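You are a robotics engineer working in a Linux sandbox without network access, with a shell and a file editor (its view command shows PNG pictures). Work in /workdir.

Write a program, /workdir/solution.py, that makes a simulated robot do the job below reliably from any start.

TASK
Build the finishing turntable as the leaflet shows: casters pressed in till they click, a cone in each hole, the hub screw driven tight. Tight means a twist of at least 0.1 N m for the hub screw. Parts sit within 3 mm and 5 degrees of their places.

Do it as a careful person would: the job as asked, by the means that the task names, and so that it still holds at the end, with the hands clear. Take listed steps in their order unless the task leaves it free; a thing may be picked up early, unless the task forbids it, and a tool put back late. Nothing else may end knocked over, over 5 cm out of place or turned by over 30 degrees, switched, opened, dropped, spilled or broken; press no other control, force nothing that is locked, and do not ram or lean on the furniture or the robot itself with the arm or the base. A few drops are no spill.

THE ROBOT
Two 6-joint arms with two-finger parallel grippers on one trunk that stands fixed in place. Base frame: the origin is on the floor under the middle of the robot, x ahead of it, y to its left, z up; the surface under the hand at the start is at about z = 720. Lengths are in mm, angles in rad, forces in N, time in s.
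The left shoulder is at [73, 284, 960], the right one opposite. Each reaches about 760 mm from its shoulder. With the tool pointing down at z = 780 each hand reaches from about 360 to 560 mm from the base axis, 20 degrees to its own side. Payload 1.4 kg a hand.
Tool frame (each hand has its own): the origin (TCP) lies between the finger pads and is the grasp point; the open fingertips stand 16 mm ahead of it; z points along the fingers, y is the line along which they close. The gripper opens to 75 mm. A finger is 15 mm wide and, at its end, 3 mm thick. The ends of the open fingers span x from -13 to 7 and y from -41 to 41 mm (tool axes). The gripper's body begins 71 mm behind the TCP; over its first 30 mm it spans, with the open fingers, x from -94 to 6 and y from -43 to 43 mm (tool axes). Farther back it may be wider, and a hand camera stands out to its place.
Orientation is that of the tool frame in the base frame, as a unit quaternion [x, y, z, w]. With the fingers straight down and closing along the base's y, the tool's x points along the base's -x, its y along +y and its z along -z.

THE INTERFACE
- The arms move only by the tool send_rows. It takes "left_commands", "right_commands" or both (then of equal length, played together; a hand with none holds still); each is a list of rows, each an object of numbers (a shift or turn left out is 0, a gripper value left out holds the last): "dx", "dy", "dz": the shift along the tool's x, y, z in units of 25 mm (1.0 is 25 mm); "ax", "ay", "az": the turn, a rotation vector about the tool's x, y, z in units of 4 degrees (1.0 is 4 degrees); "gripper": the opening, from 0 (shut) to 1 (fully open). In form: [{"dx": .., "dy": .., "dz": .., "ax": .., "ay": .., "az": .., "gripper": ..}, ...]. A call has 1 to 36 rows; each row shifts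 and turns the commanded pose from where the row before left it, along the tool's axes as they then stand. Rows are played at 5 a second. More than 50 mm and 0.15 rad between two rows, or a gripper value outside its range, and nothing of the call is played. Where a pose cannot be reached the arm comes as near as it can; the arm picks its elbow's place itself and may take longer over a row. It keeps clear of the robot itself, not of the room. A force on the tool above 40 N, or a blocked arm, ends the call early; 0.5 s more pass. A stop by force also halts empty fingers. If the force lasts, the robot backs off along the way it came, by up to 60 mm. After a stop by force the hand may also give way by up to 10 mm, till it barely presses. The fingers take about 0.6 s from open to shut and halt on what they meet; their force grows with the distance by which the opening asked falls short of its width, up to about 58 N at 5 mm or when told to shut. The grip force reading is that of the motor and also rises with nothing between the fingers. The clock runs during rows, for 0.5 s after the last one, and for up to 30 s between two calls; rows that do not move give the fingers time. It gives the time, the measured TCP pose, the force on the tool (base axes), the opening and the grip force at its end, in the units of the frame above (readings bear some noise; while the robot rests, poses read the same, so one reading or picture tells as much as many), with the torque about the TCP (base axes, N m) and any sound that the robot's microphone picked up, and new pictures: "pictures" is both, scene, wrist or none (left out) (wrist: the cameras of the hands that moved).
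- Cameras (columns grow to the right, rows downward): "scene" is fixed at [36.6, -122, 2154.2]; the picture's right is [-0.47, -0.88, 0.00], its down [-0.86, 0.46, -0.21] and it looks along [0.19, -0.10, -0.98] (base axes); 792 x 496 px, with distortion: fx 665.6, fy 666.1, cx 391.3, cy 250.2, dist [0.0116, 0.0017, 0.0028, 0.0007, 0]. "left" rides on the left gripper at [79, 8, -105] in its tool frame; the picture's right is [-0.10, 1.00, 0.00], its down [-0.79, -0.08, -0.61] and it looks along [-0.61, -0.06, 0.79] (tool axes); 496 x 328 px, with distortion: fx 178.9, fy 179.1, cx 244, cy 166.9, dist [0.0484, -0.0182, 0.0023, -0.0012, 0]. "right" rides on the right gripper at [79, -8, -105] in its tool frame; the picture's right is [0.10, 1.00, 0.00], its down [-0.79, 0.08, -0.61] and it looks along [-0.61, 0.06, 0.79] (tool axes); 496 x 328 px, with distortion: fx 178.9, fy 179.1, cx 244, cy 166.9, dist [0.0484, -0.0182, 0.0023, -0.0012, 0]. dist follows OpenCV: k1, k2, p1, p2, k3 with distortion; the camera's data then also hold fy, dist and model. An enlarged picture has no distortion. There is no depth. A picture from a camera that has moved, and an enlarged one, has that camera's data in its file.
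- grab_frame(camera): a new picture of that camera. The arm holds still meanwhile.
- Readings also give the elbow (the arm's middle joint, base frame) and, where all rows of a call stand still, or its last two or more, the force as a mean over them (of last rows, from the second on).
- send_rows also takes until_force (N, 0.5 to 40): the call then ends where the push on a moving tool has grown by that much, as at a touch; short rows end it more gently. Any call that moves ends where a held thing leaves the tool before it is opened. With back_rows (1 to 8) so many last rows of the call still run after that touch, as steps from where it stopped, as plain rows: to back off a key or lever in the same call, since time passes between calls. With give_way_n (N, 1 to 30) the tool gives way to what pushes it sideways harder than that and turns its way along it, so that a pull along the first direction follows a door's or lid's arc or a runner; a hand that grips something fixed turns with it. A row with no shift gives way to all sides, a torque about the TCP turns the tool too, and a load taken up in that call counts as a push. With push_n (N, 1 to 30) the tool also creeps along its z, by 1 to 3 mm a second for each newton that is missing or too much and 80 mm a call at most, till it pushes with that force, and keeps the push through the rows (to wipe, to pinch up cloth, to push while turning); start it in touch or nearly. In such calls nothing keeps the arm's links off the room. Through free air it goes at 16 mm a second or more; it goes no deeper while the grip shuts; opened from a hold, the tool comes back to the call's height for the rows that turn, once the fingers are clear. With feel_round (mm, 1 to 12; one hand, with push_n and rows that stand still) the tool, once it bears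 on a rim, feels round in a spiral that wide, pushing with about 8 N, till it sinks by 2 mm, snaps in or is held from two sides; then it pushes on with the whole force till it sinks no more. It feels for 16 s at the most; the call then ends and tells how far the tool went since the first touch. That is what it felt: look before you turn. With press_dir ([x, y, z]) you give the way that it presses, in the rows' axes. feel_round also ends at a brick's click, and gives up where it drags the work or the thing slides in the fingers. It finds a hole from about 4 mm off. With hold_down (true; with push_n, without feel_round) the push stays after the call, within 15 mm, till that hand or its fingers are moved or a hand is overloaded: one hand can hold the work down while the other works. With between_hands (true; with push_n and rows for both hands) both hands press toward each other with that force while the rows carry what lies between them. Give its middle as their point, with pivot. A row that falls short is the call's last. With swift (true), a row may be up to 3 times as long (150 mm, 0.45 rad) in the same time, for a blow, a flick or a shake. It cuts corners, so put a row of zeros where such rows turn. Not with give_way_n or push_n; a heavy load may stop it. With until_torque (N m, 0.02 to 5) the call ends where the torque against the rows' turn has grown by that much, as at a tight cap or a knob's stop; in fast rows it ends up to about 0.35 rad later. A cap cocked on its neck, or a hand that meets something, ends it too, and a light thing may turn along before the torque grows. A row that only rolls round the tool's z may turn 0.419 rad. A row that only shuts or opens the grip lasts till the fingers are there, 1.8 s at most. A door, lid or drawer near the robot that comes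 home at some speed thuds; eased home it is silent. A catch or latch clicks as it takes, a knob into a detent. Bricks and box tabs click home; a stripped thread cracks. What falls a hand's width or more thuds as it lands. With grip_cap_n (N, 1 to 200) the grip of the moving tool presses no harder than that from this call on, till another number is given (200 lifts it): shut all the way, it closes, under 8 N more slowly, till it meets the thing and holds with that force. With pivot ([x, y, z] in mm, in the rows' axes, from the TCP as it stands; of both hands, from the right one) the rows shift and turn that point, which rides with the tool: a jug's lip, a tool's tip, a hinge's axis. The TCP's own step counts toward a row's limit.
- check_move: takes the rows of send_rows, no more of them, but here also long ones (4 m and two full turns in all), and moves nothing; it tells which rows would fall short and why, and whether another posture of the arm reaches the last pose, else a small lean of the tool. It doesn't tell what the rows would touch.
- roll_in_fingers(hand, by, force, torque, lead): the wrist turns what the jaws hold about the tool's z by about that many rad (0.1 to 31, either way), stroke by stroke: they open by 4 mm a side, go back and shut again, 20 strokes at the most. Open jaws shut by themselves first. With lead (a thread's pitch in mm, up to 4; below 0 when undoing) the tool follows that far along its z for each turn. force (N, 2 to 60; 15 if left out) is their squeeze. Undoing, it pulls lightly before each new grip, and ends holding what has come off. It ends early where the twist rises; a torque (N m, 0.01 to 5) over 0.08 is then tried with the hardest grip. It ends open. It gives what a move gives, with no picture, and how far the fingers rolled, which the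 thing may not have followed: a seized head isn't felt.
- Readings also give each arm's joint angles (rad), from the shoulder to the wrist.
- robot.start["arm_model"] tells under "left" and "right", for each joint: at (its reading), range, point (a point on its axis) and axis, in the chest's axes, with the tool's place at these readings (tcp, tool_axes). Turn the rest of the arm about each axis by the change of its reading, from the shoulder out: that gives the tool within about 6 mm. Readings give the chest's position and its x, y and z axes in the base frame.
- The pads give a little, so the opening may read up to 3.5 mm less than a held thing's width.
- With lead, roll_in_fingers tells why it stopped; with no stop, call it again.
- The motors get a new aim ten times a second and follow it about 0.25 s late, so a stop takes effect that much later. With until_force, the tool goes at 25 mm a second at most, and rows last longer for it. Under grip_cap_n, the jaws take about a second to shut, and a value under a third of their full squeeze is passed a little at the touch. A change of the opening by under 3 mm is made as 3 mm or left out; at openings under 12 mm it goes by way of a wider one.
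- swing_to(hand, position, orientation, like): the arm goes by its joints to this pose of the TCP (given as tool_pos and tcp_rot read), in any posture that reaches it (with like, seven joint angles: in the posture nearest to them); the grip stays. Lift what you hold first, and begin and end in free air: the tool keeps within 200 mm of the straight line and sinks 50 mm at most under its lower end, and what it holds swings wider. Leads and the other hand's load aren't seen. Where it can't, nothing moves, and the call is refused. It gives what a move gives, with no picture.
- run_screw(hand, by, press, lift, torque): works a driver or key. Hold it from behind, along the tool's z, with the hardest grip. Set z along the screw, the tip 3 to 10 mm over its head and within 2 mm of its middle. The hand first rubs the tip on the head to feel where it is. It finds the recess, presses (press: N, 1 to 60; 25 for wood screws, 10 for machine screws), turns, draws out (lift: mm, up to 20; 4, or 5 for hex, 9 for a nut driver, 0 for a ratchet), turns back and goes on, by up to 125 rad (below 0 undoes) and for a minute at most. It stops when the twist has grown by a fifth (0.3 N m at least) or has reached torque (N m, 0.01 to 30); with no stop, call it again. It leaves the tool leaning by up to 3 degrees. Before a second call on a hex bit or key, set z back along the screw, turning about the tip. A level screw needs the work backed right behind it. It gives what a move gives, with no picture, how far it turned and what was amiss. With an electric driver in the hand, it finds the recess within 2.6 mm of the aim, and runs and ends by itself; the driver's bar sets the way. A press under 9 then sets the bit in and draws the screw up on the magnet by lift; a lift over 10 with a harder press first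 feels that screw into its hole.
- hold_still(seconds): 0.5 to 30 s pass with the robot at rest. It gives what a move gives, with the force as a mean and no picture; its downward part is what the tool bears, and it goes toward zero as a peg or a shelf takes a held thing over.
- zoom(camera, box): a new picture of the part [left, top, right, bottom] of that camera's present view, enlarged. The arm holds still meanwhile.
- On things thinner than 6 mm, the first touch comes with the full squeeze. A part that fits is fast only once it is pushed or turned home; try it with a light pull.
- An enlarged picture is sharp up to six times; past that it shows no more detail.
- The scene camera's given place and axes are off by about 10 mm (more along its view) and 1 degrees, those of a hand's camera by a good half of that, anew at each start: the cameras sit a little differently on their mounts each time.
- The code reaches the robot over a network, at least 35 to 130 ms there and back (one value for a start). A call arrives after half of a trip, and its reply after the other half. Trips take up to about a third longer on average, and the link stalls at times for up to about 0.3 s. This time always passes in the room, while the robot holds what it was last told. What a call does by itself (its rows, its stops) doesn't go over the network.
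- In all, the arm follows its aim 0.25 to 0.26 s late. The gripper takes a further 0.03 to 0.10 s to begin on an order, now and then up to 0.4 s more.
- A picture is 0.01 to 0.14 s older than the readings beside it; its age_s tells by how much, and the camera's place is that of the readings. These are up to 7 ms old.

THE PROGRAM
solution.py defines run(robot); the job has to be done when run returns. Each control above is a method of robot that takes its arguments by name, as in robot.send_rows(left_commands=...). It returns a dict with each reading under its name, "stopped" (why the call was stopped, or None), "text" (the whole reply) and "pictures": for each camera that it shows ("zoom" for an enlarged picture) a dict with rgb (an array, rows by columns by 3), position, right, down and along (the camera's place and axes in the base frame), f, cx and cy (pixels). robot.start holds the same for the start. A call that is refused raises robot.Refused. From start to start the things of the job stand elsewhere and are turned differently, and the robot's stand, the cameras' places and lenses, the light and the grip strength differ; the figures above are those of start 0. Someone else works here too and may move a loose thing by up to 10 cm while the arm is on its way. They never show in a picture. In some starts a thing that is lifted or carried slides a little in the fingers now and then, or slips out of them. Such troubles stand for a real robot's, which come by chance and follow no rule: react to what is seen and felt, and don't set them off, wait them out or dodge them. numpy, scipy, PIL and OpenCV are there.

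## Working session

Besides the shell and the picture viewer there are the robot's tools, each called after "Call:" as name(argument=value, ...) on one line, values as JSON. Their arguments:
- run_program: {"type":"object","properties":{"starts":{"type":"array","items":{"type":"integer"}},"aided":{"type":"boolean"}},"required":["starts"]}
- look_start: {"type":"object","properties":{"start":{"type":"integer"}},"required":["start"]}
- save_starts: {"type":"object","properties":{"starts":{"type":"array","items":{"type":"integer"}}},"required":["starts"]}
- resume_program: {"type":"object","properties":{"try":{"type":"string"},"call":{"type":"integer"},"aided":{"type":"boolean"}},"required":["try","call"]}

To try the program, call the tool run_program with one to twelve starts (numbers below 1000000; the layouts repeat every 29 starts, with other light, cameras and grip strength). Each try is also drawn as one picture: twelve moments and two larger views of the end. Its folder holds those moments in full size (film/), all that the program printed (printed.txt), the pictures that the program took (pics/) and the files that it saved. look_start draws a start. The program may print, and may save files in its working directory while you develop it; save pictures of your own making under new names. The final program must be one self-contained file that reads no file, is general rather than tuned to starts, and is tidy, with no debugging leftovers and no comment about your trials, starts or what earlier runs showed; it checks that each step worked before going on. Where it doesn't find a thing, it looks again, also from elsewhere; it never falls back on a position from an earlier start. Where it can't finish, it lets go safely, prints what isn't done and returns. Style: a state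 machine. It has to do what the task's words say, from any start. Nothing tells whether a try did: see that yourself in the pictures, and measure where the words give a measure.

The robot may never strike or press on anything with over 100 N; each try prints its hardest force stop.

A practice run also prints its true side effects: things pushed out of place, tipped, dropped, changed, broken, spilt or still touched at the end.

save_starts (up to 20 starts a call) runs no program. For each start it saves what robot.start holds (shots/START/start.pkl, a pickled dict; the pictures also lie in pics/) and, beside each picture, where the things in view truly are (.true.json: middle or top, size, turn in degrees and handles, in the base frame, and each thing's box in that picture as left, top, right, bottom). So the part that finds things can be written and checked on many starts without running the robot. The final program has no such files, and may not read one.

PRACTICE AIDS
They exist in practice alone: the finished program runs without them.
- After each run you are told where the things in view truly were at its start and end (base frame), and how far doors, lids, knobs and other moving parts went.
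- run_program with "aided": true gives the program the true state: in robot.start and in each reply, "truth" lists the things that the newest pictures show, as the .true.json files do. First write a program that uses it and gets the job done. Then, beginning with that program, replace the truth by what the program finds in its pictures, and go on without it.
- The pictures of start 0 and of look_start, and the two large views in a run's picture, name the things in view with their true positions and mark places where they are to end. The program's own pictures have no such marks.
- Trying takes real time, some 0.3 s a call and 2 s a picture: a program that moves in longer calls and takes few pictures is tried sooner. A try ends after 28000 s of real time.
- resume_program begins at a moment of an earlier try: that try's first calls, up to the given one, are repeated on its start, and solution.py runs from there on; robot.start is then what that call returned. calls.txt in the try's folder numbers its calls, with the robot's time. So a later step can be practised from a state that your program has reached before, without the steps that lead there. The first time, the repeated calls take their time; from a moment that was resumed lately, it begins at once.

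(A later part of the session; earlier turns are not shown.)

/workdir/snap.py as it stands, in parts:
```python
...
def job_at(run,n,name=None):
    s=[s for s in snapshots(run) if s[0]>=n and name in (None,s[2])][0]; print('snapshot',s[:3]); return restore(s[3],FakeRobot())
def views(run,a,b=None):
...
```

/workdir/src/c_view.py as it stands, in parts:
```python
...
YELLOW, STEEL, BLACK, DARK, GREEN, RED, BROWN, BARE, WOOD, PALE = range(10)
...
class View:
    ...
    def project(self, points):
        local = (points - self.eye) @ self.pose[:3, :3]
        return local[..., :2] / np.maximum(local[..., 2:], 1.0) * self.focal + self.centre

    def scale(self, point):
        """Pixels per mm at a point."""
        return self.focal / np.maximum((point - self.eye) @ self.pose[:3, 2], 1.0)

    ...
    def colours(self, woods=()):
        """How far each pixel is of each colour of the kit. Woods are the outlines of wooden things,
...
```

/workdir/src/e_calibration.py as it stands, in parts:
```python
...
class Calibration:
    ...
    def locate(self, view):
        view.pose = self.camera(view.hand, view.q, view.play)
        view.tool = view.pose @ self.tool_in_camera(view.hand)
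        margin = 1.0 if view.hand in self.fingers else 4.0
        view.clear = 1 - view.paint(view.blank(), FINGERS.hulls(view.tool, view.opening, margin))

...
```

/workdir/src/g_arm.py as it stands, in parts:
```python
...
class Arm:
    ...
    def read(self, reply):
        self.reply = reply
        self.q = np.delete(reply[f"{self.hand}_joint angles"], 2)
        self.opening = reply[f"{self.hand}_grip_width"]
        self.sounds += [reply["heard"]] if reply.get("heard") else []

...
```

View /workdir/view/a.png

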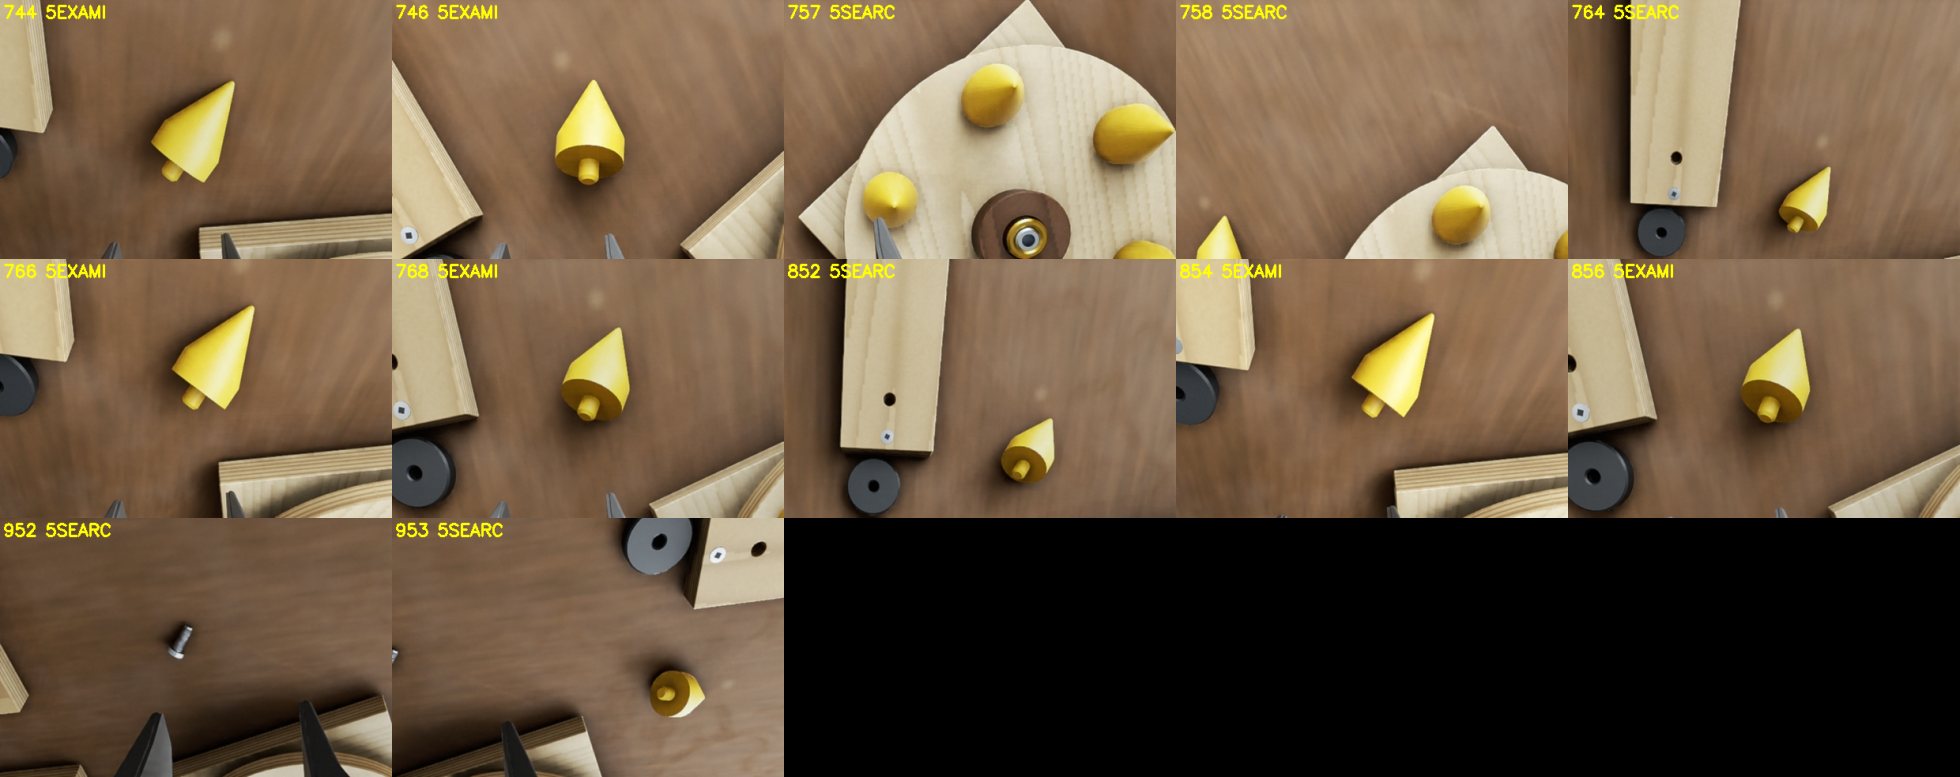

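```bash
cd /workdir; cat src/i_parts.py src/h_scene.py
```

```text
# ---------------------------------------------------------------- finding the small parts

class Evidence:
    """What one view says for and against a part at each pixel (in per cent), given the fixtures."""

    ODD = DARK + 1

    def __init__(self, view, scene):
        self.view = view
        plates = [thing for thing in scene.fixtures.values() if isinstance(thing.shape, Plate)]
        maps = view.colours([thing.hulls()[:1] for thing in plates])
        beside = cv2.blur(maps[..., YELLOW], (int(view.focal / 15),) * 2) > 0.12
        maps[..., YELLOW] = np.maximum(maps[..., YELLOW], maps[..., PALE] * beside)
        self.floor = np.full(view.rgb.shape[:2], TABLE, np.int16)
        for z in np.r_[np.arange(TABLE + 3, 800, 3), np.arange(800, min(view.eye[2] - 20, scene.ground.max()), 10)]:
            self.floor[FINE.seen_from(view, scene.ground, z) >= z] = z
        plain = np.maximum(maps[..., BARE], maps[..., WOOD] * (1 - maps[..., STEEL]) * (1 - maps[..., YELLOW]))
        self.votes = np.dstack([200 * maps[..., :self.ODD] - 100, 30 - 40 * plain]).astype(np.int8)
        self.free = view.clear.copy()
        self.free[:2], self.free[-2:], self.free[:, :2], self.free[:, -2:] = 0, 0, 0, 0
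        for thing in scene.fixtures.values():
            self.explain(thing.hulls()[1:] if thing in plates else thing.hulls(), 2.0)
        for thing in scene.fitted:
            self.explain(thing.hulls())
        self.explain_greys(scene)

    def explain_greys(self, scene):
        """Grey that is too broad for a part, or lies deep in a crowded patch, is the leaflet, the wall or the floor."""
        points = self.view.at_height(np.dstack(np.indices(self.free.shape)[::-1]), TABLE)
        scale, grey = self.view.scale(points), self.votes[..., [STEEL, BLACK]].max(2) > -20
        core = cv2.distanceTransform(np.uint8(grey), cv2.DIST_L2, 5) > 24 * scale
        broad = cv2.distanceTransform(np.uint8(~core), cv2.DIST_L2, 5) < 25 * scale
        self.free[grey & (broad | (scene.crowding[COARSE.index(points)] > 12))] = 0

    def explain(self, hulls, margin=1.0):
        """Pixels within these outlines no longer speak for or against another part."""
        for hull in hulls:
            scale = self.view.scale(hull.mean(0))
            if scale < 50:
                self.free[cv2.dilate(self.view.paint(self.view.blank(), [hull]), disc(margin * scale)) > 0] = 0

    def sees(self, point, slack=0.0):
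        uv = self.view.project(point)
        return bool(self.view.scale(point) < 50 and (uv > -slack).all() and (uv < self.view.size + slack).all())

    def worth(self, point):
        """How well this view shows a point."""
        row, column = self.view.index(self.view.project(point))
        shown = self.sees(point, -15 * self.view.scale(point)) and self.view.clear[row, column] and self.floor[row, column] < point[2] + 5
        return self.view.scale(point) * unit(self.view.eye - point)[2] * (1.0 if shown else 0.3)

    def weigh(self, solid, poses):
        """The area (mm2) that speaks for each of many poses less that against it, and the area that tells."""
        view = self.view
        eyes = carry(inverse(poses), view.eye[None])[:, 0]
        back = unit(eyes - solid.middle)
        facing = back @ solid.normals.T
        local = carry(inverse(view.pose) @ poses, solid.points)
        uv = local[..., :2] * (view.focal / np.maximum(local[..., 2:], 1)) + view.centre
        row, column = view.index(uv)
        height = poses[:, 2, :3] @ solid.points.T + poses[:, 2, 3:]
        weight = np.maximum(facing, 0) * solid.areas_seen(eyes) * self.free[row, column] * (height > self.floor[row, column] - 2)
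        votes = self.votes[row, column, solid.colours] / 100
        if solid.metal:
            mirrored = 2 * facing * (poses[:, 2, :3] @ solid.normals.T) - (poses[:, 2, :3] * back).sum(1)[:, None]
            dim, odd = (mirrored < 0.2) & (solid.colours != DARK), self.votes[row, column, self.ODD] / 100
            votes = np.where(dim, np.maximum(odd, 0.5 * votes) / 0.4, np.maximum(votes, 2 * odd - 0.9))
            weight = weight * np.where(dim, 0.4, 1)
        return (weight * votes).sum(-1), weight.sum(-1)

    def seeds(self, colour):
        """Points on the ground under unexplained patches of a colour."""
        patches = ((self.votes[..., colour] > -20) & (self.free > 0)).astype(np.uint8)
        count, labels, stats, _ = cv2.connectedComponentsWithStats(cv2.morphologyEx(patches, cv2.MORPH_CLOSE, disc(1)))
        for label in (label for label in range(1, count) if stats[label, cv2.CC_STAT_AREA] >= 6):
            points = self.view.at_height(np.argwhere(labels == label)[:, ::-1], self.floor[labels == label][:, None] + 12)
            area = len(points) / self.view.scale(points.mean(0)) ** 2
            if 20 < area < 3500:
                cells = np.unique(np.rint((points - points.mean(0))[:, :2] / 30), axis=0, return_inverse=True)[1].ravel()
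                for cell in np.nonzero(np.bincount(cells) > len(points) * min(150 / area, 0.3))[0]:
                    yield points[cells == cell].mean(0)

    def halo(self, thing):
        """The share of a part's surroundings that has the part's colour too."""
        scale = self.view.scale(thing.middle)
        inside = self.view.paint(self.view.blank(), thing.hulls())
        around = (cv2.dilate(inside, disc(6 * scale)) > cv2.dilate(inside, disc(2.5 * scale))) & (self.free > 0)
        return (self.votes[..., thing.shape.colour][around] > 0).sum(), around.sum()


class Guess(Thing):
    """A part's likeliest pose near a point. Its gain is the area that speaks for it, edges included,
    and its agreement that area's share of the whole."""

    RESTING, PROPPED = spread_matrix((0.3, 0.3, 15), (3, 3, 1)), spread_matrix(12, 3)

    def __init__(self, solid, seed, eye, scene, evidence):
        evidence = sorted((e for e in evidence if e.sees(seed, 10)), key=lambda e: -e.worth(seed))
        self.shape, self.scene, self.evidence, self.gain, self.agreement = solid, scene, evidence[:4], 0.0, 0.0
        level = np.ptp(scene.ground_at(seed + np.r_[ring(solid.extent / 2, 0, 12), ring(0.8 * solid.extent, 0, 20)])) < 2
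        tilts = sorted({*solid.rests, *solid.odd_rests, *(() if level else range(20, 180, 28))})
        turns = np.concatenate([grid([0] if tilt % 180 == 0 else range(0, 360, 30), [tilt]) for tilt in tilts])
        holes = scene.holes()
        starts = [np.array([*hole, 0, 0]) for hole in holes[length(holes - seed[:2]) < 25]]
        starts += [self.centred(seed, eye, 0, 0, [[0, 0, solid.height]])]
        spots = np.array([self.centred(seed, eye, *turned, solid.bulk) for turned in turns] + starts)
        gains = self.rate(scene.dropped(solid, spots))[0]
        if gains.max() > -0.03 * solid.areas.sum():
            order = [k for k in np.argsort(-gains) if (gains[spots[:, 3] == spots[k, 3]] > gains[k]).sum() < 3]
            chosen = {*order[:6], *np.nonzero(spots[:, 3] % 180 == 0)[0]}
            _, fit, self.edge_gain = max((self.polish(spots[k], level) for k in chosen), key=lambda trial: trial[0])
            self.pose = fit.pose
            self.review()

    def centred(self, seed, eye, heading, tilt, mark):
        """The spot at which a part so turned has a mark (in its own axes) on the line from the eye to the seed."""
        pose = self.scene.dropped(self.shape, np.array([[*seed[:2], heading, tilt]]))[0]
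        mark, middle = carry(pose, np.r_[mark, self.shape.middle])
        return np.r_[(seed + (eye - seed) * (mark - seed)[2] / (eye - seed)[2] + middle - mark)[:2], heading, tilt]

    def rate(self, poses):
        gain, area, total = np.zeros(len(poses)), np.zeros(len(poses)), 1e-9
        for evidence in self.evidence:
            weight = min(evidence.view.scale(place(poses[0])), 3.0)
            more, seen = evidence.weigh(self.shape, poses)
            gain, area, total = gain + weight * more, area + weight * seen, total + weight
        resting = abs(tilt_of(poses)[:, None] - self.shape.rests).min(1) < 2
        return (gain - np.where(resting, 0, 0.06) * area) / total, area / total

    def polish(self, spot, level):
        """Improve a spot by colour and then by edges; gives the gain, the fit and the edges' part of the gain."""
        moves = np.r_[np.zeros((1, 4)), np.diag([1, 1, 4, 0 if level else 3]), np.diag([-1, -1, -4, 0 if level else -3])]
        for size in (4, 4, 4, 2, 2, 2, 1, 1, 1):
            gains = self.rate(self.scene.dropped(self.shape, spot + size * moves))[0]
            spot = spot + size * moves[gains.argmax()]
        prior = self.RESTING if spot[3] in self.shape.rests + self.shape.odd_rests else self.PROPPED
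        fit = fit_pose(self.shape, self.scene.dropped(self.shape, spot[None])[0], [e.view for e in self.evidence[:2]], prior,
                       (2.5, 1.5, 1.0))
        edge_gain = 5 * fit.count * (fit.support - 0.35)
        return self.rate(fit.pose[None])[0][0] + edge_gain, fit, edge_gain

    def review(self):
        (gain,), (area,) = self.rate(self.pose[None])
        alike, around = np.sum([evidence.halo(self) for evidence in self.evidence] + [(0, 1)], 0)
        self.gain = gain + min(self.edge_gain, max(gain, 0)) - area * 1.5 * max(alike / around - 0.1, 0)
        self.agreement = self.gain / (area + 0.015 * self.shape.areas.sum())


def relocate(scene, part, view, span=9.0):
    """Fit a part anew in a view that may show it some millimetres off. Gives its pose, or None if
    neither colour nor edges bear it out; a part that is mostly hidden keeps its pose."""
    evidence, solid = Evidence(view, scene), part.shape
    across = np.linspace(-span, span, 15)
    offsets = grid(across, across, [0]) @ view.pose[:3, :3].T
    poses = shift(*offsets.T) @ part.pose
    gain, area = evidence.weigh(solid, poses)
    whole = solid.areas.sum() / 4
    merit = gain / whole + edge_score(solid.edges(view, part.pose), poses, view, 1.0) - 0.1 * (length(offsets) / span) ** 2
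    fit = fit_pose(solid, poses[merit.argmax()], [view], spread_matrix((1, 1, 8), (3, 3, 1.5)), (1.8, 1.2, 0.8, 0.6), part.pose)
    if np.median(area) < 0.25 * whole:
        return fit.pose if fit.support * fit.in_sight > 0.45 else part.pose
    (gain,), (area,) = evidence.weigh(solid, fit.pose[None])
    borne_out = fit.support > 0.42 or gain > -0.2 * area and fit.support > 0.55 * min(area / whole, 0.6)
    return fit.pose if borne_out or area < 0.3 * whole else None


def find_parts(scene, evidence, wanted, near, radius, least):
    """The parts that best explain the views with at least that agreement, at most so many of each kind as wanted."""
    guesses, found, crowding = [], [], scene.crowding
    for colour in {solid.colour for solid in wanted}:
        seeds = []
        for seed, eye in ((seed, e.view.eye) for e in evidence for seed in e.seeds(colour)):
            if length((seed - near)[:2]) < radius and crowding[COARSE.index(seed)] < 20 \
                    and all(length((seed - other)[:2]) > 9 for other, its_eye in seeds if len(evidence) > 2 or (eye == its_eye).all()):
                seeds.append((seed, eye))
                guesses += [Guess(solid, seed, eye, scene, evidence) for solid in wanted if solid.colour == colour]
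    guesses = [guess for guess in guesses if guess.agreement > least and crowding[COARSE.index(guess.middle)] < 9]
    while True:
        guesses = [guess for guess in guesses
                   if guess.agreement > least and wanted[guess.shape] > sum(part.shape is guess.shape for part in found)]
        if not guesses:
            return found
        best = max(guesses, key=lambda guess: guess.gain * guess.agreement)
        found.append(best)
        for one in best.evidence:
            one.explain(best.hulls())
        guesses = [guess for guess in guesses if best.distance(guess.middle[None])[0] > 3]
        for guess in guesses:
            if length(guess.middle - best.middle) < 80:
                guess.review()
# ---------------------------------------------------------------- what lies where

class Thing:
    """A shape at a pose; the agreement tells how well the pictures bore it out."""

    def __init__(self, shape, pose, agreement=1.0):
        self.shape, self.pose, self.agreement = shape, pose, agreement

    @property
    def middle(self):
        return carry(self.pose, self.shape.middle)[0]

    def hulls(self):
        return self.shape.hulls(self.pose)

    def distance(self, points):
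        return self.shape.distance(carry(inverse(self.pose), points))


class Seat(Thing):
    """A part's place on a plate. Its foot lies at a point of the plate's axes, and meets the rim of its
    hole that much higher (entry); so much of the seated part is out of sight (buried)."""

    def __init__(self, scene, shape, plate, foot, entry, buried=0.0):
        self.scene, self.shape, self.plate, self.foot, self.entry, self.buried = scene, shape, plate, foot, entry, buried

    @property
    def pose(self):
        return self.scene.fixtures[self.plate].pose @ shift(*self.foot)

    @property
    def mouth(self):
        """The part's pose as it meets the rim."""
        return self.pose @ shift(z=self.entry)

    def edges(self, view, T):
        edges = self.shape.edges(view, T)
        return edges[edges.points[:, 2] > self.buried - 0.1]

    def find(self, views):
        """The pose of the part at this seat, if views show one; both are in the seat's axes."""
        prior, reaches = spread_matrix(4, 3), (4.0, 2.5, 1.5, 1.0, 0.6)
        fit = fit_pose(self, np.eye(4), views, prior, reaches)
        if fit.support < 0.55:
            starts = shift(z=3 + self.buried) @ leaning(np.zeros((6, 3)), np.arange(0, 360, 60), 12) @ shift(z=-self.buried)
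            askew = max((fit_pose(self, start, views, prior, reaches[1:]) for start in starts), key=lambda fit: fit.support)
            fit = askew if askew.support > fit.support + 0.08 else fit
        coloured = self.shape is not CONE or max(cone_votes(view, fit.pose) for view in views) > 0.3
        return fit.pose if coloured and fit.support > 0.35 else None

    def holds(self, pose):
        """Whether a part at a pose (in this seat's axes) sits in its place."""
        if pose is None:
            return False
        return length(carry(pose, self.shape.middle) - self.shape.middle)[0] < (2.2 if self.shape is SCREW else 2.8) and tilt_of(pose) < 6


class Laden:
    """A plate with parts in its seats. All of them hide edges, and cones add their outlines."""

    def __init__(self, plate, seats):
        self.plate, self.seats = plate, seats

    def edges(self, view, T):
        hidden, parts = view.blank(), []

        def shown(edges, outside=0.0):
            _, uv, normal = edges.seen(view, T)
            return edges[hidden[view.index(uv + outside * normal)] == 0]

        standing = [(seat.shape.hulls(T @ shift(*seat.foot))[0], seat) for seat in self.seats]
        standing += [(hull, None) for hull in self.plate.hulls(T)[1:]]
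        for hull, seat in sorted(standing, key=lambda pair: length(pair[0].mean(0) - view.eye)):
            if view.scale(hull).max() < 50:
                view.paint(hidden, [hull])
                if seat and seat.shape is CONE:
                    parts.append(shown(seat.edges(view, T @ shift(*seat.foot)).shifted(seat.foot), 2.0))
        return Edges.join(parts + [shown(self.plate.all_edges)])


class Raster:
    """A square grid over the table; rows run along x and columns along y."""

    LOW, HIGH = np.array([100.0, -880.0]), np.array([900.0, 720.0])

    def __init__(self, cell):
        self.cell = cell
        self.shape = tuple(((self.HIGH - self.LOW) / cell).astype(int))

    def points(self, z):
        return grid(*[low + self.cell * np.arange(n) for low, n in zip(self.LOW, self.shape)], [z]).reshape(self.shape + (3,))

    def index(self, points):
        cells = np.clip(np.rint((points[..., :2] - self.LOW) / self.cell), 0, np.array(self.shape) - 1).astype(int)
        return cells[..., 0], cells[..., 1]

    def fill(self, image, points, value):
        corners = np.rint((points[:, 1::-1] - self.LOW[::-1]) / self.cell * 8).astype(np.int32)
        return cv2.fillConvexPoly(image, cv2.convexHull(corners), float(value), shift=3)

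    def seen_from(self, view, image, z):
        """The image, laid out level at height z, as the view's camera would see it."""
        axes = np.array([[0, self.cell, self.LOW[0]], [self.cell, 0, self.LOW[1]], [0, 0, z]]) - np.outer(view.eye, [0, 0, 1])
        lens = np.array([[view.focal, 0, view.centre[0]], [0, view.focal, view.centre[1]], [0, 0, 1]])
        return cv2.warpPerspective(image, lens @ view.pose[:3, :3].T @ axes, view.rgb.shape[1::-1], flags=cv2.INTER_NEAREST)


FINE, COARSE = Raster(1.0), Raster(4.0)


def disc(radius):
    return cv2.getStructuringElement(cv2.MORPH_ELLIPSE, (2 * int(round(radius)) + 1,) * 2)


def from_above(views, z, colour):
    """For each cell of the coarse raster at height z: how well it is seen, and the vote for a colour."""
    points = COARSE.points(z)
    seen, votes = np.zeros(COARSE.shape), np.zeros(COARSE.shape)
    for view in views:
        uv, scale = view.project(points), view.scale(points)
        weight = view.open_at(uv) * (scale < 50) * np.minimum(scale, 1.5) * unit(view.eye - points)[..., 2] ** 4
        seen += weight
        votes += weight * sample(view.colours()[..., colour].copy(), uv)
    return seen, votes / np.maximum(seen, 1e-9)


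class Scene:
    """The wooden things and the driver (fixtures), the loose parts, and the parts already fitted."""

    SHELF, SHOULDER = ((-200, -600, 826), (184, 600, 915)), (60, 300, 60, 826, 1010)

    def __init__(self):
        self.fixtures, self.loose, self.fitted, self.arms = {}, [], [], {}
        self.ground = np.full(FINE.shape, TABLE, np.float32)
        self.crowded, self.clutter = np.zeros(COARSE.shape, bool), np.full(COARSE.shape, TABLE)
        self.littered, self.wall = self.crowded, Raster.LOW[1]

    @property
    def crowding(self):
        """How deep (mm) each cell of the coarse raster lies in a crowded patch."""
        return COARSE.cell * cv2.distanceTransform(np.uint8(self.crowded), cv2.DIST_L2, 5)

    def distance(self, points, skip=()):
        """How far points are from everything but the things to skip; exact only up to 50 mm."""
        nearest = np.minimum.reduce([points[..., 2] - self.clutter[COARSE.index(points)], points[..., 1] - self.wall,
                                     box_distance(points, *self.SHELF), pillar_distance(abs(points), *self.SHOULDER)])
        low, high = points.reshape(-1, 3).min(0), points.reshape(-1, 3).max(0)
        for thing in [*self.fixtures.values(), *self.loose, *self.fitted, *self.arms.values()]:
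            middle, reach = thing.middle, thing.shape.extent + 50
            if thing not in skip and box_distance(middle, low, high) < reach:
                close = ((points - middle) ** 2).sum(-1) < reach ** 2
                nearest[close] = np.minimum(nearest[close], thing.distance(points[close]))
        return nearest

    def set_fixture(self, shape, pose):
        self.fixtures.setdefault(shape, Thing(shape, pose)).pose = pose
        self.lay_ground()

    def remove(self, thing):
        self.loose = [part for part in self.loose if part is not thing]
        self.fixtures.pop(thing.shape, None)
        self.lay_ground()

    def lay_ground(self):
        """Lay out the heights at which parts can rest."""
        self.ground[:] = TABLE
        for thing in sorted(self.fixtures.values(), key=lambda thing: thing.middle[2]):
            thing.shape.emboss(self.ground, thing.pose)

    def covered(self, things, margin):
        """The cells of the coarse raster that lie under these things or within a margin of them."""
        mask = np.zeros(COARSE.shape, np.uint8)
        for hull in (hull for thing in things for hull in thing.hulls()):
            COARSE.fill(mask, hull, 1)
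        return cv2.dilate(mask, disc(margin / COARSE.cell)) > 0

    def map_clutter(self, views):
        """Mark as crowded all that is neither table nor kit: the floor, the wall, the leaflet and other kits.
        The deeper in such a patch, the taller it may be. Mark as littered all that isn't bare table."""
        littered = (from_above(views, TABLE + 8, BARE)[1] < 0.6) & ~self.covered(self.fixtures.values(), 16)
        self.littered = cv2.morphologyEx(littered.astype(np.uint8), cv2.MORPH_OPEN, np.ones((2, 2))) > 0
        seen, brown = from_above(views, TABLE + 5, BROWN)
        foreign = (((brown < 0.35) | (seen < 0.01)) & ~self.covered(self.fixtures.values(), 12)).astype(np.uint8)
        broad = cv2.morphologyEx(foreign, cv2.MORPH_OPEN, disc(6))
        self.crowded = cv2.morphologyEx(broad, cv2.MORPH_CLOSE, disc(10)) > 0
        self.crowded &= ~self.covered(self.fixtures.values(), 12)
        near, far = COARSE.index(np.array([[290, 0], [560, 0]]))[0]
        standing = self.crowded.astype(np.uint8)
        standing[:near] = standing[near]
        depth = COARSE.cell * cv2.distanceTransform(standing, cv2.DIST_L2, 5)
        self.clutter = TABLE + np.minimum(45 * cv2.dilate(standing, disc(1)) + 2 * depth, 300)
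        self.wall = COARSE.LOW[1] + COARSE.cell * np.median(standing[near:far].argmin(1)) - 20

    def crowded_round(self, point, radius):
        """The share of a circle round a point that is crowded."""
        return self.crowded[COARSE.index(point + ring(radius, 0, 12))].mean()

    def free_spots(self, part, near, count):
        """Roomy spots on the table for a part, well spread, and the nearer to a point the better."""
        others = [thing for thing in [*self.fixtures.values(), *self.loose] if thing is not part]
        taken = self.crowded | self.covered(others, 0) | self.littered & ~self.covered([part], 12)
        room, apart = (COARSE.cell * cv2.distanceTransform((~mask).astype(np.uint8), cv2.DIST_L2, 5) for mask in (taken, self.crowded))
        points = COARSE.points(TABLE)
        spare = np.minimum(room - part.shape.extent, apart - 120)
        fit = (spare > 0) & (points[..., 0] > 270) & (points[..., 0] < 600) & (abs(points[..., 1]) < 560)
        points, merit = points[fit], (np.minimum(spare, 60) - 0.08 * length(points - near))[fit]
        spots = []
        while len(points) and len(spots) < count:
            spots.append(points[merit.argmax(), :2])
            elsewhere = length(points[:, :2] - spots[-1]) > 90
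            points, merit = points[elsewhere], merit[elsewhere]
        return np.array(spots).reshape(-1, 2)

    def ground_at(self, points):
        return self.ground[FINE.index(points)]

    def dropped(self, solid, spots):
        """Poses of a part let down onto the ground; a spot is its middle's x and y, its heading and its tilt."""
        poses = leaning(np.c_[spots[:, :2], np.zeros(len(spots))], spots[:, 2], spots[:, 3]) @ shift(z=-solid.height / 2)
        skin = carry(poses, solid.skin)
        poses[:, 2, 3] += (self.ground_at(skin) - skin[..., 2]).max(1)
        return poses

    def holes(self):
        plates = [thing for thing in self.fixtures.values() if isinstance(thing.shape, Plate)]
        spots = [carry(t.pose, np.array([(x, y, 0) for x, y, *_ in [*t.shape.holes, *t.shape.pillars]])) for t in plates]
        return np.concatenate(spots + [np.zeros((0, 3))])[:, :2]
```

```bash
cd /workdir; cat t42.py; cat t41.py; cat snap.py
```

```text
exec(open('snap.py').read())
from t41 import cases
# diagnose chosen EXAMINE cases: run:n
ims=[]
for spec in sys.argv[1:]:
    run,n=spec.split(':'); run=run if '_' in run else '030_start'+run
    for s,vs,T in cases(run):
        if s[0]!=int(n) and not any(v.n==int(n) for v in vs): continue
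        job=restore(s[3],FakeRobot()); part=job.part; sc=job.scene
        for v in vs: job.cell.calibration.locate(v)
        ev=[Evidence(v,sc) for v in vs]
        print(spec,part.shape.name,f0(part.middle),'t%.0f'%tilt_of(part.pose),[ (t['centre'],t['tilt']) for t in T if NAMES.get(t['name']) is part.shape and length(t['centre'][:2]-part.middle[:2])<60],'crowded',sc.crowded[COARSE.index(part.middle)])
        best=[]
        for e in ev:
            for seed in e.seeds(part.shape.colour):
                if length((seed-part.middle)[:2])<45:
                    g=Guess(part.shape,seed,e.view.eye,sc,ev)
                    if g.gain:
                        per=[tuple(np.round(np.ravel(x.weigh(part.shape,g.pose[None])))) for x in g.evidence]
                        print('  seed',f0(seed),sc.crowded[COARSE.index(seed)],'->',f0(g.middle),'t%.0f h%.0f gain %.0f edge %.0f a%.2f'%(tilt_of(g.pose),heading_of(g.pose),g.gain,g.edge_gain,g.agreement),[f0(p) for p in per]); best.append(g)
                    else: print('  seed',f0(seed),'none')
        g=sorted(best,key=lambda g:-g.gain)[:1]
        for v,e in zip(vs,ev):
            v.tag=run[9:]; ims.append(cv2.resize(draw(v,g),(392,260)))
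            m=np.dstack([(e.votes[...,part.shape.colour].astype(int)+100)*1.27,(e.votes[...,e.ODD].astype(int)+10)*3,(1-e.free)*150]).astype(np.uint8); ims.append(cv2.resize(m,(392,260)))
        while len(ims)%4: ims.append(ims[0]*0)
        break
cv2.imwrite('view/a.png',np.vstack([np.hstack(ims[i:i+4]) for i in range(0,len(ims),4)]))
exec(open('snap.py').read())
import re
from t35 import calls
# re-run every EXAMINE of some runs and compare with the truth
def cases(run):
    S=list(snapshots(run)); C=dict(calls(run)); V=[v for v in views(run,60,9999) if v.tag=='EXAMINE']
    for s,nx in zip(S,S[1:]):
        vs=[v for v in V if s[0]<v.n<=nx[0]]
        if s[2]=='EXAMINE' and vs: yield s,vs,C[vs[-1].n][2].get('truth') or []
if __name__=='__main__':
  ims=[]; tot=bad=0
  for run in sys.argv[1].split(','):
    run=run if '_' in run else '031_start'+run; off=None
    for s,vs,T in cases(run):
        job=restore(s[3],FakeRobot()); part=job.part; sc=job.scene
        if off is None: off=place(sc.fixtures[BASE].pose)[:2]-next(t for n,c in calls(run) for t in c[2].get('truth') or [] if t['name']=='turntable base')['centre'][:2]
        if part.shape is PLATTER or len(sys.argv)>2 and not re.search(sys.argv[2],part.shape.name): continue
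        if len(vs)==1 and not os.environ.get('ALL') or part.middle[2]>770: continue
        for v in vs: job.cell.calibration.locate(v)
        T=[t for t in T if NAMES.get(t['name']) is part.shape and length(t['centre'][:2]+off-part.middle[:2])<35]
        found=[g for g in find_parts(sc,[Evidence(v,sc) for v in vs],job.wanted,part.middle,60,0.36) if g.shape is part.shape]
        g=min(found,key=lambda g:length(g.middle-part.middle),default=None); tot+=1
        if os.environ.get('ALL'): print(run,s[0],len(vs),part.shape.name,g and 't%.0f a%.2f s%.2f'%(tilt_of(g.pose),g.agreement,0),[t['tilt'] for t in T])
        if part.shape is SCREW: print(run,s[0],'screw',g and '%.2f'%g.agreement); continue
        t=min(T,key=lambda t:length(t['centre'][:2]+off-(g or part).middle[:2]),default=None)
        fold=lambda x:min(x,180-x) if part.shape is SLEEVE else x
        ok=(t is None and (g is None or length(g.middle-part.middle)>30)) or (t and g and abs(fold(tilt_of(g.pose))-fold(t['tilt']))<8 and g.agreement>.3)
        if not ok:
            bad+=1; print(run,s[0],part.shape.name,g and 't%.0f a%.2f s%.2f'%(tilt_of(g.pose),g.agreement,0),t and (t['centre'],t['tilt']))
            for v in vs: v.tag=run[9:]; ims.append(cv2.resize(draw(v,found),(392,260)))
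  print(tot,bad); ims=ims[:25]
  while len(ims)%5: ims.append(ims[0]*0)
  if ims: cv2.imwrite('view/a.png',np.vstack([np.hstack(ims[i:i+5]) for i in range(0,len(ims),5)]))
import sys,time,os
from devtools import *
exec(source()); exec(open('dev/rec.py').read()); exec(open('dev/job.py').read())
class FakeRobot:
    Refused=KeyError; n=t=0; truth=None
def job_at(run,n,name=None):
    s=[s for s in snapshots(run) if s[0]>=n and name in (None,s[2])][0]; print('snapshot',s[:3]); return restore(s[3],FakeRobot())
def views(run,a,b=None):
    out=[]
    with open(f'/workdir/runs/{run}/views.pkl','rb') as f:
        while True:
            try: t=pickle.load(f)
            except Exception: break
            n=t[8].get('n',0)
            if n>(b or a): break
            if n>=a:
                p=dict(t[1],rgb=cv2.imdecode(t[1]['rgb'],1)); v=View(p,*t[2:6]); v.pose,v.tool=t[6:8]; v.tag=t[0]; v.more=t[8]; v.n=n; out.append(v)
    return out
def draw(v,things,k=1,col=(255,255,0)):
    im=cv2.resize(np.ascontiguousarray(v.rgb[...,::-1]),None,fx=k,fy=k)
    for t in things:
        if v.scale(t.middle)<50:
            for u in t.shape.edges(v,t.pose).seen(v,t.pose)[1]:
                if abs(u).max()<3000: cv2.circle(im,tuple(np.rint((u+.5)*k-.5).astype(int)),1,col,-1)
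    cv2.putText(im,f'{v.n} {v.tag}',(4,22),0,.7,(0,255,255),2)
    return im
```

```bash
cd /workdir; python t42.py 033_start5:744 033_start5:766 033_start5:854
```

```text
033_start5:744 cone (374 218 730) t116 [([377.0, 217.0, 730.0], 115)] crowded False
  seed (368 218 732) False -> (374 217 731) t115 h59 gain 278 edge 136 a0.34 ['(231 769)', '(48 756)']
  seed (368 209 732) False -> (374 217 731) t115 h59 gain 281 edge 139 a0.35 ['(231 769)', '(49 756)']
033_start5:766 cone (367 211 741) t38 [([377.0, 217.0, 730.0], 115)] crowded False
  seed (369 220 732) none
  seed (368 209 732) False -> (374 218 730) t115 h60 gain 258 edge 78 a0.32 ['(245 765)', '(111 767)']
033_start5:854 cone (365 213 740) t38 [([377.0, 217.0, 730.0], 115)] crowded False
  seed (370 219 732) False -> (373 216 741) t38 h61 gain 146 edge -4 a0.19 ['(282 752)', '(19 678)']
  seed (368 210 732) False -> (371 211 743) t0 h161 gain 116 edge -31 a0.16 ['(299 654)', '(-1 693)']
```

View /workdir/view/a.png

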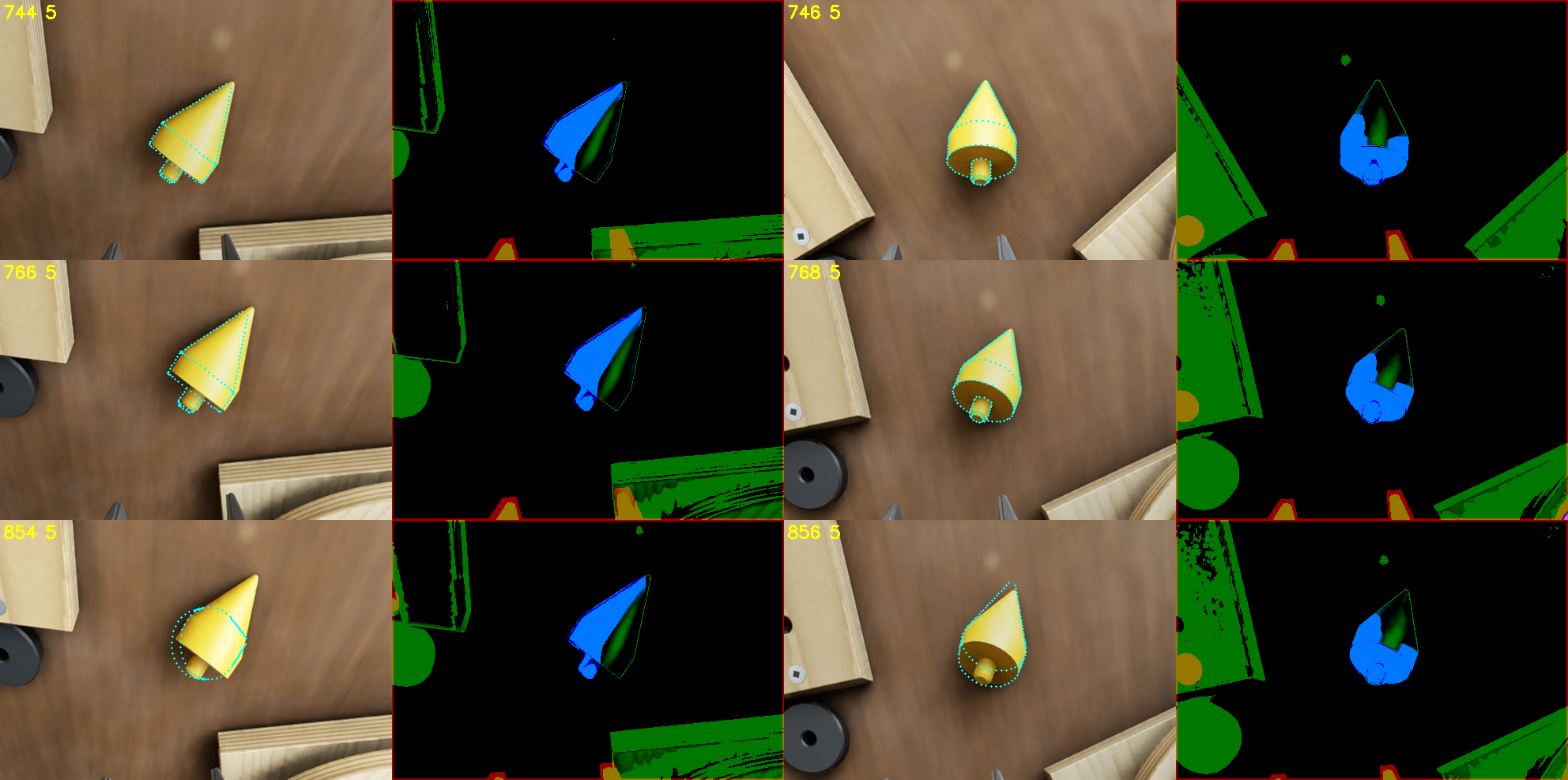

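```bash
cd /workdir; cat src/c_view.py
```

```text
# ---------------------------------------------------------------- pictures and edge fitting

YELLOW, STEEL, BLACK, DARK, GREEN, RED, BROWN, BARE, WOOD, PALE = range(10)


def ramp(value, none, full):
    return np.clip((value - none) / (full - none), 0, 1)


def picture_pose(picture):
    axes = np.array([picture["right"], picture["down"], picture["along"]], float).T
    T = placed(np.eye(4), picture["position"])
    T[:3, :3] = Rotation.from_matrix(axes).as_matrix()
    return T


def sample(image, uv):
    """Bilinear samples of an image at pixel positions (... x 2)."""
    flat = np.asarray(uv, np.float32).reshape(-1, 2)
    count = len(flat)
    grid = np.zeros((-(-max(count, 1) // 1024) * 1024, 2), np.float32)
    grid[:count] = flat
    out = cv2.remap(image, grid.reshape(-1, 1024, 2), None, cv2.INTER_LINEAR, borderMode=cv2.BORDER_REPLICATE)
    return out.reshape((-1,) + image.shape[2:])[:count].reshape(np.shape(uv)[:-1] + image.shape[2:])


class View:
    """One undistorted picture of a hand camera, with the arm's state when it was taken."""

    def __init__(self, picture, hand, q, play, opening):
        self.rgb = np.ascontiguousarray(picture["rgb"], np.uint8)
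        self.focal, self.centre = float(picture["f"]), np.array([picture["cx"], picture["cy"]], float)
        self.size = np.array(self.rgb.shape[1::-1])
        self.hand, self.q, self.play, self.opening = hand, q, play, opening
        self.smooth = cv2.GaussianBlur(self.rgb.astype(np.float32), (0, 0), 0.7)
        self.clear = np.ones(self.rgb.shape[:2], np.uint8)
        self.pose = self.tool = None

    @property
    def eye(self):
        return place(self.pose)

    def project(self, points):
        local = (points - self.eye) @ self.pose[:3, :3]
        return local[..., :2] / np.maximum(local[..., 2:], 1.0) * self.focal + self.centre

    def scale(self, point):
        """Pixels per mm at a point."""
        return self.focal / np.maximum((point - self.eye) @ self.pose[:3, 2], 1.0)

    def rays(self, uv):
        flat = (np.asarray(uv, float) - self.centre) / self.focal
        return unit(np.concatenate([flat, np.ones_like(flat[..., :1])], -1) @ self.pose[:3, :3].T)

    def at_height(self, uv, z):
        rays = self.rays(uv)
        return self.eye + rays * (z - self.eye[2]) / np.minimum(rays[..., 2:], -0.02)

    def open_at(self, uv, border=2):
        """Which pixel positions lie in the picture and are not hidden by the robot."""
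        return ((uv > border) & (uv < self.size - 1 - border)).all(-1) & (self.clear[self.index(uv)] > 0)

    def index(self, uv):
        column, row = np.moveaxis(np.clip(uv + 0.5, 0, self.size - 1).astype(int), -1, 0)
        return row, column

    def paint(self, mask, hulls, value=1):
        """Fill the outlines of convex point sets into a mask."""
        for points in hulls:
            uv = np.clip(self.project(points), -5000, 5000)
            cv2.fillConvexPoly(mask, cv2.convexHull(np.round(uv * 8).astype(np.int32)), value, shift=3)
        return mask

    def colours(self, woods=()):
        """How far each pixel is of each colour of the kit. Woods are the outlines of wooden things,
        on which a grey or a pale yellow must be purer to count."""
        red, green, blue = np.moveaxis(self.smooth, -1, 0)
        warmth, richness = (red - blue) / (red + blue + 14), (green - blue) / (green + blue + 14)
        limit, least = np.full((2,) + warmth.shape, 0.15, np.float32)
        for hulls in woods:
            inside = cv2.dilate(self.paint(self.blank(), hulls), np.ones((5, 5))) > 0
            if inside.sum() > 50:
                limit[inside] = np.clip(0.5 * np.median(warmth[inside]), 0.03, 0.15)
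                least[inside] = np.clip(np.median(richness[inside]) + 0.08, 0.15, 0.3)
        grey = ramp(warmth - limit, 0.04, -0.04) * ramp((green - red) / (green + red + 14), 0.16, 0.10)
        brown = (warmth > 0.13) & (warmth < 0.62) & (green > 0.53 * red - 2) & (green < 0.88 * red)
        plain = brown & (warmth > 0.2) & (green < 0.8 * red)
        table = float(np.percentile(red[plain], 35)) if plain.sum() > 500 else 60.0
        yellow = ramp(richness, 0.36, 0.52) * ramp(green / (red + 1) + 0.6 * np.maximum(richness - 0.5, 0), 0.52, 0.62)
        maps = {YELLOW: yellow * ramp(green / (red + 1), 1.2, 1.05),
                STEEL: grey * ramp(green / table, 0.6, 1.2),
                BLACK: grey * ramp(green / table, 2.4, 1.5) * ramp(green / table, 0.08, 0.2),
                DARK: ramp(red / table, 1.0, 0.5),
                GREEN: ramp((green - red) / (green + red + 14), 0.12, 0.25) * ramp((green - blue) / (green + blue + 14), 0.08, 0.18),
                RED: (red > 2.8 * np.maximum(green, blue)) & (red > 0.9 * table + 10),
                BROWN: brown & ((warmth < 0.5) | (red < 2.0 * table)),
                BARE: brown & (warmth > 0.17) & (green < 0.84 * red) & (red < 2.0 * table),
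                WOOD: (warmth > 0.04) & (warmth < 0.55) & (green > 0.62 * red) & (red > 1.7 * table),
                PALE: ramp(richness - least, 0, 0.06) * ramp(abs(green / (red + 1) - 0.95), 0.15, 0.1)}
        return np.dstack([maps[key] for key in sorted(maps)]).astype(np.float32)

    def alone(self):
        """The same picture in its camera's own frame, with nothing masked."""
        other = copy.copy(self)
        other.pose, other.clear = np.eye(4), np.ones_like(self.clear)
        return other

    def from_frame(self, T):
        """The same picture with its camera placed in the axes of a pose."""
        other = copy.copy(self)
        other.pose = inverse(T) @ self.pose
        return other

    def without(self, hulls):
        """The same picture with these outlines masked."""
        other = copy.copy(self)
        other.clear = self.paint(self.clear.copy(), [hull for hull in hulls if self.scale(hull).max() < 50], 0)
        return other

    def without_yellow(self):
        other = copy.copy(self)
        other.clear = self.clear * cv2.erode((self.colours()[..., YELLOW] < 0.5).astype(np.uint8), np.ones((5, 5)))
        return other

    def blank(self):
        return np.zeros(self.rgb.shape[:2], np.uint8)


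class Edges:
    """Points on a shape's visible edges: place, tangent, outward direction, and whether
    the outside is brighter (+1), darker (-1) or either (0)."""

    def __init__(self, points, tangents, outward, contrast=0.0):
        self.points, self.tangents, self.outward = points, tangents, outward
        self.contrast = np.broadcast_to(np.asarray(contrast, float), len(points))

    def __getitem__(self, keep):
        return Edges(self.points[keep], self.tangents[keep], self.outward[keep], self.contrast[keep])

    def shifted(self, by):
        return Edges(self.points + by, self.tangents, self.outward, self.contrast)

    @staticmethod
    def join(parts):
        fields = ("points", "tangents", "outward", "contrast")
        return Edges(*(np.concatenate([getattr(part, name) for part in parts]) for name in fields))

    @staticmethod
    def circle(radius, z, count, centre=(0.0, 0.0), contrast=0.0):
        outward = ring(1.0, 0.0, count)
        return Edges(ring(radius, z, count, centre), outward[:, [1, 0, 2]] * [-1, 1, 0], outward, contrast)

    @staticmethod
    def line(a, b, outward, count, contrast=0.0):
        a, b = np.array(a, float), np.array(b, float)
        points = a + (b - a) * ((np.arange(count) + 0.5) / count)[:, None]
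        return Edges(points, np.tile(unit(b - a), (count, 1)), np.tile(np.array(outward, float), (count, 1)), contrast)

    @staticmethod
    def box(low, high, eye, outline_only=False):
        """The edges of a box that are seen from the eye."""
        corners, parts = np.array([low, high], float), []
        for along, a, b in grid(range(3), range(2), range(2)):
            i, j = (along + 1) % 3, (along + 2) % 3
            ends, outward = corners.copy(), np.zeros(3)
            ends[:, [i, j]], outward[[i, j]] = (corners[a, i], corners[b, j]), (2 * a - 1, 2 * b - 1)
            faces = (outward * (eye - ends[0]) > 0).sum()
            if faces == 1 or faces == 2 and not outline_only:
                parts.append(Edges.line(*ends, outward, int(length(ends[1] - ends[0]) / 5) + 1))
        return Edges.join(parts)

    def seen(self, view, T):
        """World points, their pixels and their outward normals in the picture."""
        world = carry(T, self.points)
        R = np.swapaxes(T[..., :3, :3], -1, -2)
        uv = view.project(world)
        along = unit(view.project(world + 0.1 * self.tangents @ R) - uv)
        normal = along[..., ::-1] * [1, -1]
        side = ((view.project(world + 0.1 * self.outward @ R) - uv) * normal).sum(-1)
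        return world, uv, normal * np.where(side < 0, -1, 1)[..., None]


def edge_strength(inner, outer, contrast):
    """How much two neighbouring colours differ, relative to their brightness."""
    change = (outer - inner) / (outer + inner + 30.0)
    grey = change.mean(-1)
    tint = length(change - grey[..., None])
    return np.where(grey * contrast < 0, 0.15, 1.0) * np.sqrt(grey ** 2 + 1.5 * tint ** 2)


def find_edges(view, uv, normal, contrast, reach):
    """Search along the normals; gives the offset (px) and strength of the likeliest edge."""
    steps = np.arange(-np.ceil(reach) - 1.5, np.ceil(reach) + 1.6, 0.5)
    colours = sample(view.smooth, uv[:, None] + normal[:, None] * steps[:, None])
    strength = edge_strength(colours[:, :-4], colours[:, 4:], contrast[:, None])
    slope = length(colours[:, 4:] - colours[:, :-4])
    offsets = steps[2:-2]
    peak = (slope[:, 1:-1] >= slope[:, :-2]) & (slope[:, 1:-1] >= slope[:, 2:])
    merit = peak * np.tanh(strength[:, 1:-1] / 0.15) * np.exp(-0.5 * (offsets[1:-1] / (0.7 * reach)) ** 2)
    best, rows = merit.argmax(1) + 1, np.arange(len(uv))
    before, at, after = slope[rows, best - 1], slope[rows, best], slope[rows, best + 1]
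    fraction = np.clip(0.5 * (before - after) / np.minimum(before - 2 * at + after, -1e-6), -1, 1)
    return offsets[best] + 0.5 * fraction, strength[rows, best] * (merit.max(1) > 0)


def edge_score(edges, poses, view, gap_mm):
    """For each of many poses, how well the edges part different colours; hidden points count as fair."""
    world, uv, normal = edges.seen(view, poses)
    across = normal * np.maximum(gap_mm * view.scale(world), 1.0)[..., None]
    strength = edge_strength(sample(view.smooth, uv - across), sample(view.smooth, uv + across), edges.contrast)
    return np.where(view.open_at(uv), np.tanh(strength / 0.2), 0.3).mean(-1)


class Fit:
    """A fitted pose, the information (6 x 6) that the pictures gave, the share of the shape's edge
    points that were in sight, their number to a view, and the share of them that met an edge."""

    def __init__(self, pose, information=np.zeros((6, 6)), in_sight=0.0, count=0, support=0.0):
        self.pose, self.information, self.in_sight, self.count, self.support = pose, information, in_sight, count, support


def spread_matrix(degrees, mm, axes=None):
    """Inverse covariance of a pose step with the given spreads, along the given axes."""
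    weights = np.diag(1 / np.r_[np.radians(np.broadcast_to(degrees, 3)), np.broadcast_to(mm, 3)] ** 2)
    frame = np.kron(np.eye(2), np.eye(3) if axes is None else axes)
    return frame @ weights @ frame.T


def fit_pose(shape, start, views, prior, reaches=(3.0, 2.0, 1.2, 0.8), anchor=None):
    """Fit a shape's edges in the views, searching as far as the reaches (mm) in turn.
    The prior is an inverse covariance about the anchor pose (or the start)."""
    T, anchor = start, start if anchor is None else anchor
    for reach_mm in reaches:
        rows, gaps, weights, widths, shares = [], [], [], [], []
        for view in views:
            edges = shape.edges(view, T)
            world, uv, normal = edges.seen(view, T)
            keep = view.open_at(uv)
            shares.append(keep.mean())
            if keep.sum() < 5:
                continue
            world, uv, normal = world[keep], uv[keep], normal[keep]
            scale = view.scale(world)
            reach = float(np.clip(reach_mm * np.median(scale), 1.5, 30))
            gap, strength = find_edges(view, uv, normal, edges.contrast[keep], reach)
            lateral = np.c_[normal, -(normal * (uv - view.centre)).sum(1) / view.focal]
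            push = lateral @ view.pose[:3, :3].T * scale[:, None]
            noise = np.hypot(0.5, 0.15 * scale)
            rows.append(np.c_[np.cross(world - place(T), push), push] / noise[:, None])
            gaps.append(gap / noise)
            weights.append(np.tanh(strength / 0.07) ** 2)
            widths.append(np.maximum(0.35 * reach / noise, 1.0))
        if not rows:
            return Fit(T)
        J, gap, weight, width = (np.concatenate(v) for v in (rows, gaps, weights, widths))
        step, pull = np.zeros(6), step_between(T, anchor)
        for slack in (2.0, 1.4, 1.0, 1.0):
            trust = 0.3 * weight / (1 + ((gap - J @ step) / (width * slack)) ** 2) ** 2
            information = J.T @ (J * trust[:, None])
            step = np.linalg.solve(information + prior, J.T @ (trust * gap) + prior @ pull)
        T = nudged(T, step)
    support = float(np.mean(weight * np.exp(-0.5 * ((gap - J @ step) / 1.3) ** 2)))
    return Fit(T, information, max(shares), len(gap) / len(rows), support)
```

```bash
cd /workdir; cat > t62.py <<'E'
exec(open('snap.py').read())
job=job_at('033_start5',740,'EXAMINE')
vs=views('033_start5',744,746)
ims=[]
for v in vs:
    job.cell.calibration.locate(v)
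    m=v.colours()
    c=v.project(np.array([374,218,730.]))
    print(v.focal,v.rgb.shape,c,v.scale(np.array([374,218,730.])))
    r=int(c[1]); print([tuple(v.rgb[r,int(c[0])+d]) for d in range(-40,50,8)])
    ims.append(np.hstack([v.rgb[...,::-1],(np.dstack([m[...,YELLOW],m[...,PALE],m[...,WOOD]])*255).astype(np.uint8)]))
cv2.imwrite('view/a.png',np.vstack(ims))
E
python t62.py | sed 's/np.uint8//g'
```

```text
snapshot (740, 1308.1, 'EXAMINE')
479.7 (324, 496, 3) [247.57 161.43] 2.9969101633190194
[((167), (128), (25)), ((199), (173), (38)), ((212), (190), (50)), ((217), (198), (59)), ((221), (205), (72)), ((225), (213), (103)), ((226), (220), (153)), ((231), (228), (181)), ((229), (225), (167)), ((228), (219), (107)), ((98), (71), (43)), ((114), (83), (59))]
463.1 (324, 496, 3) [248.78 160.02] 3.008861559937723
[((111), (87), (65)), ((237), (219), (68)), ((245), (230), (80)), ((246), (234), (104)), ((248), (239), (147)), ((250), (245), (183)), ((251), (246), (193)), ((250), (245), (186)), ((249), (241), (149)), ((247), (236), (114)), ((151), (133), (59)), ((118), (88), (63))]
```

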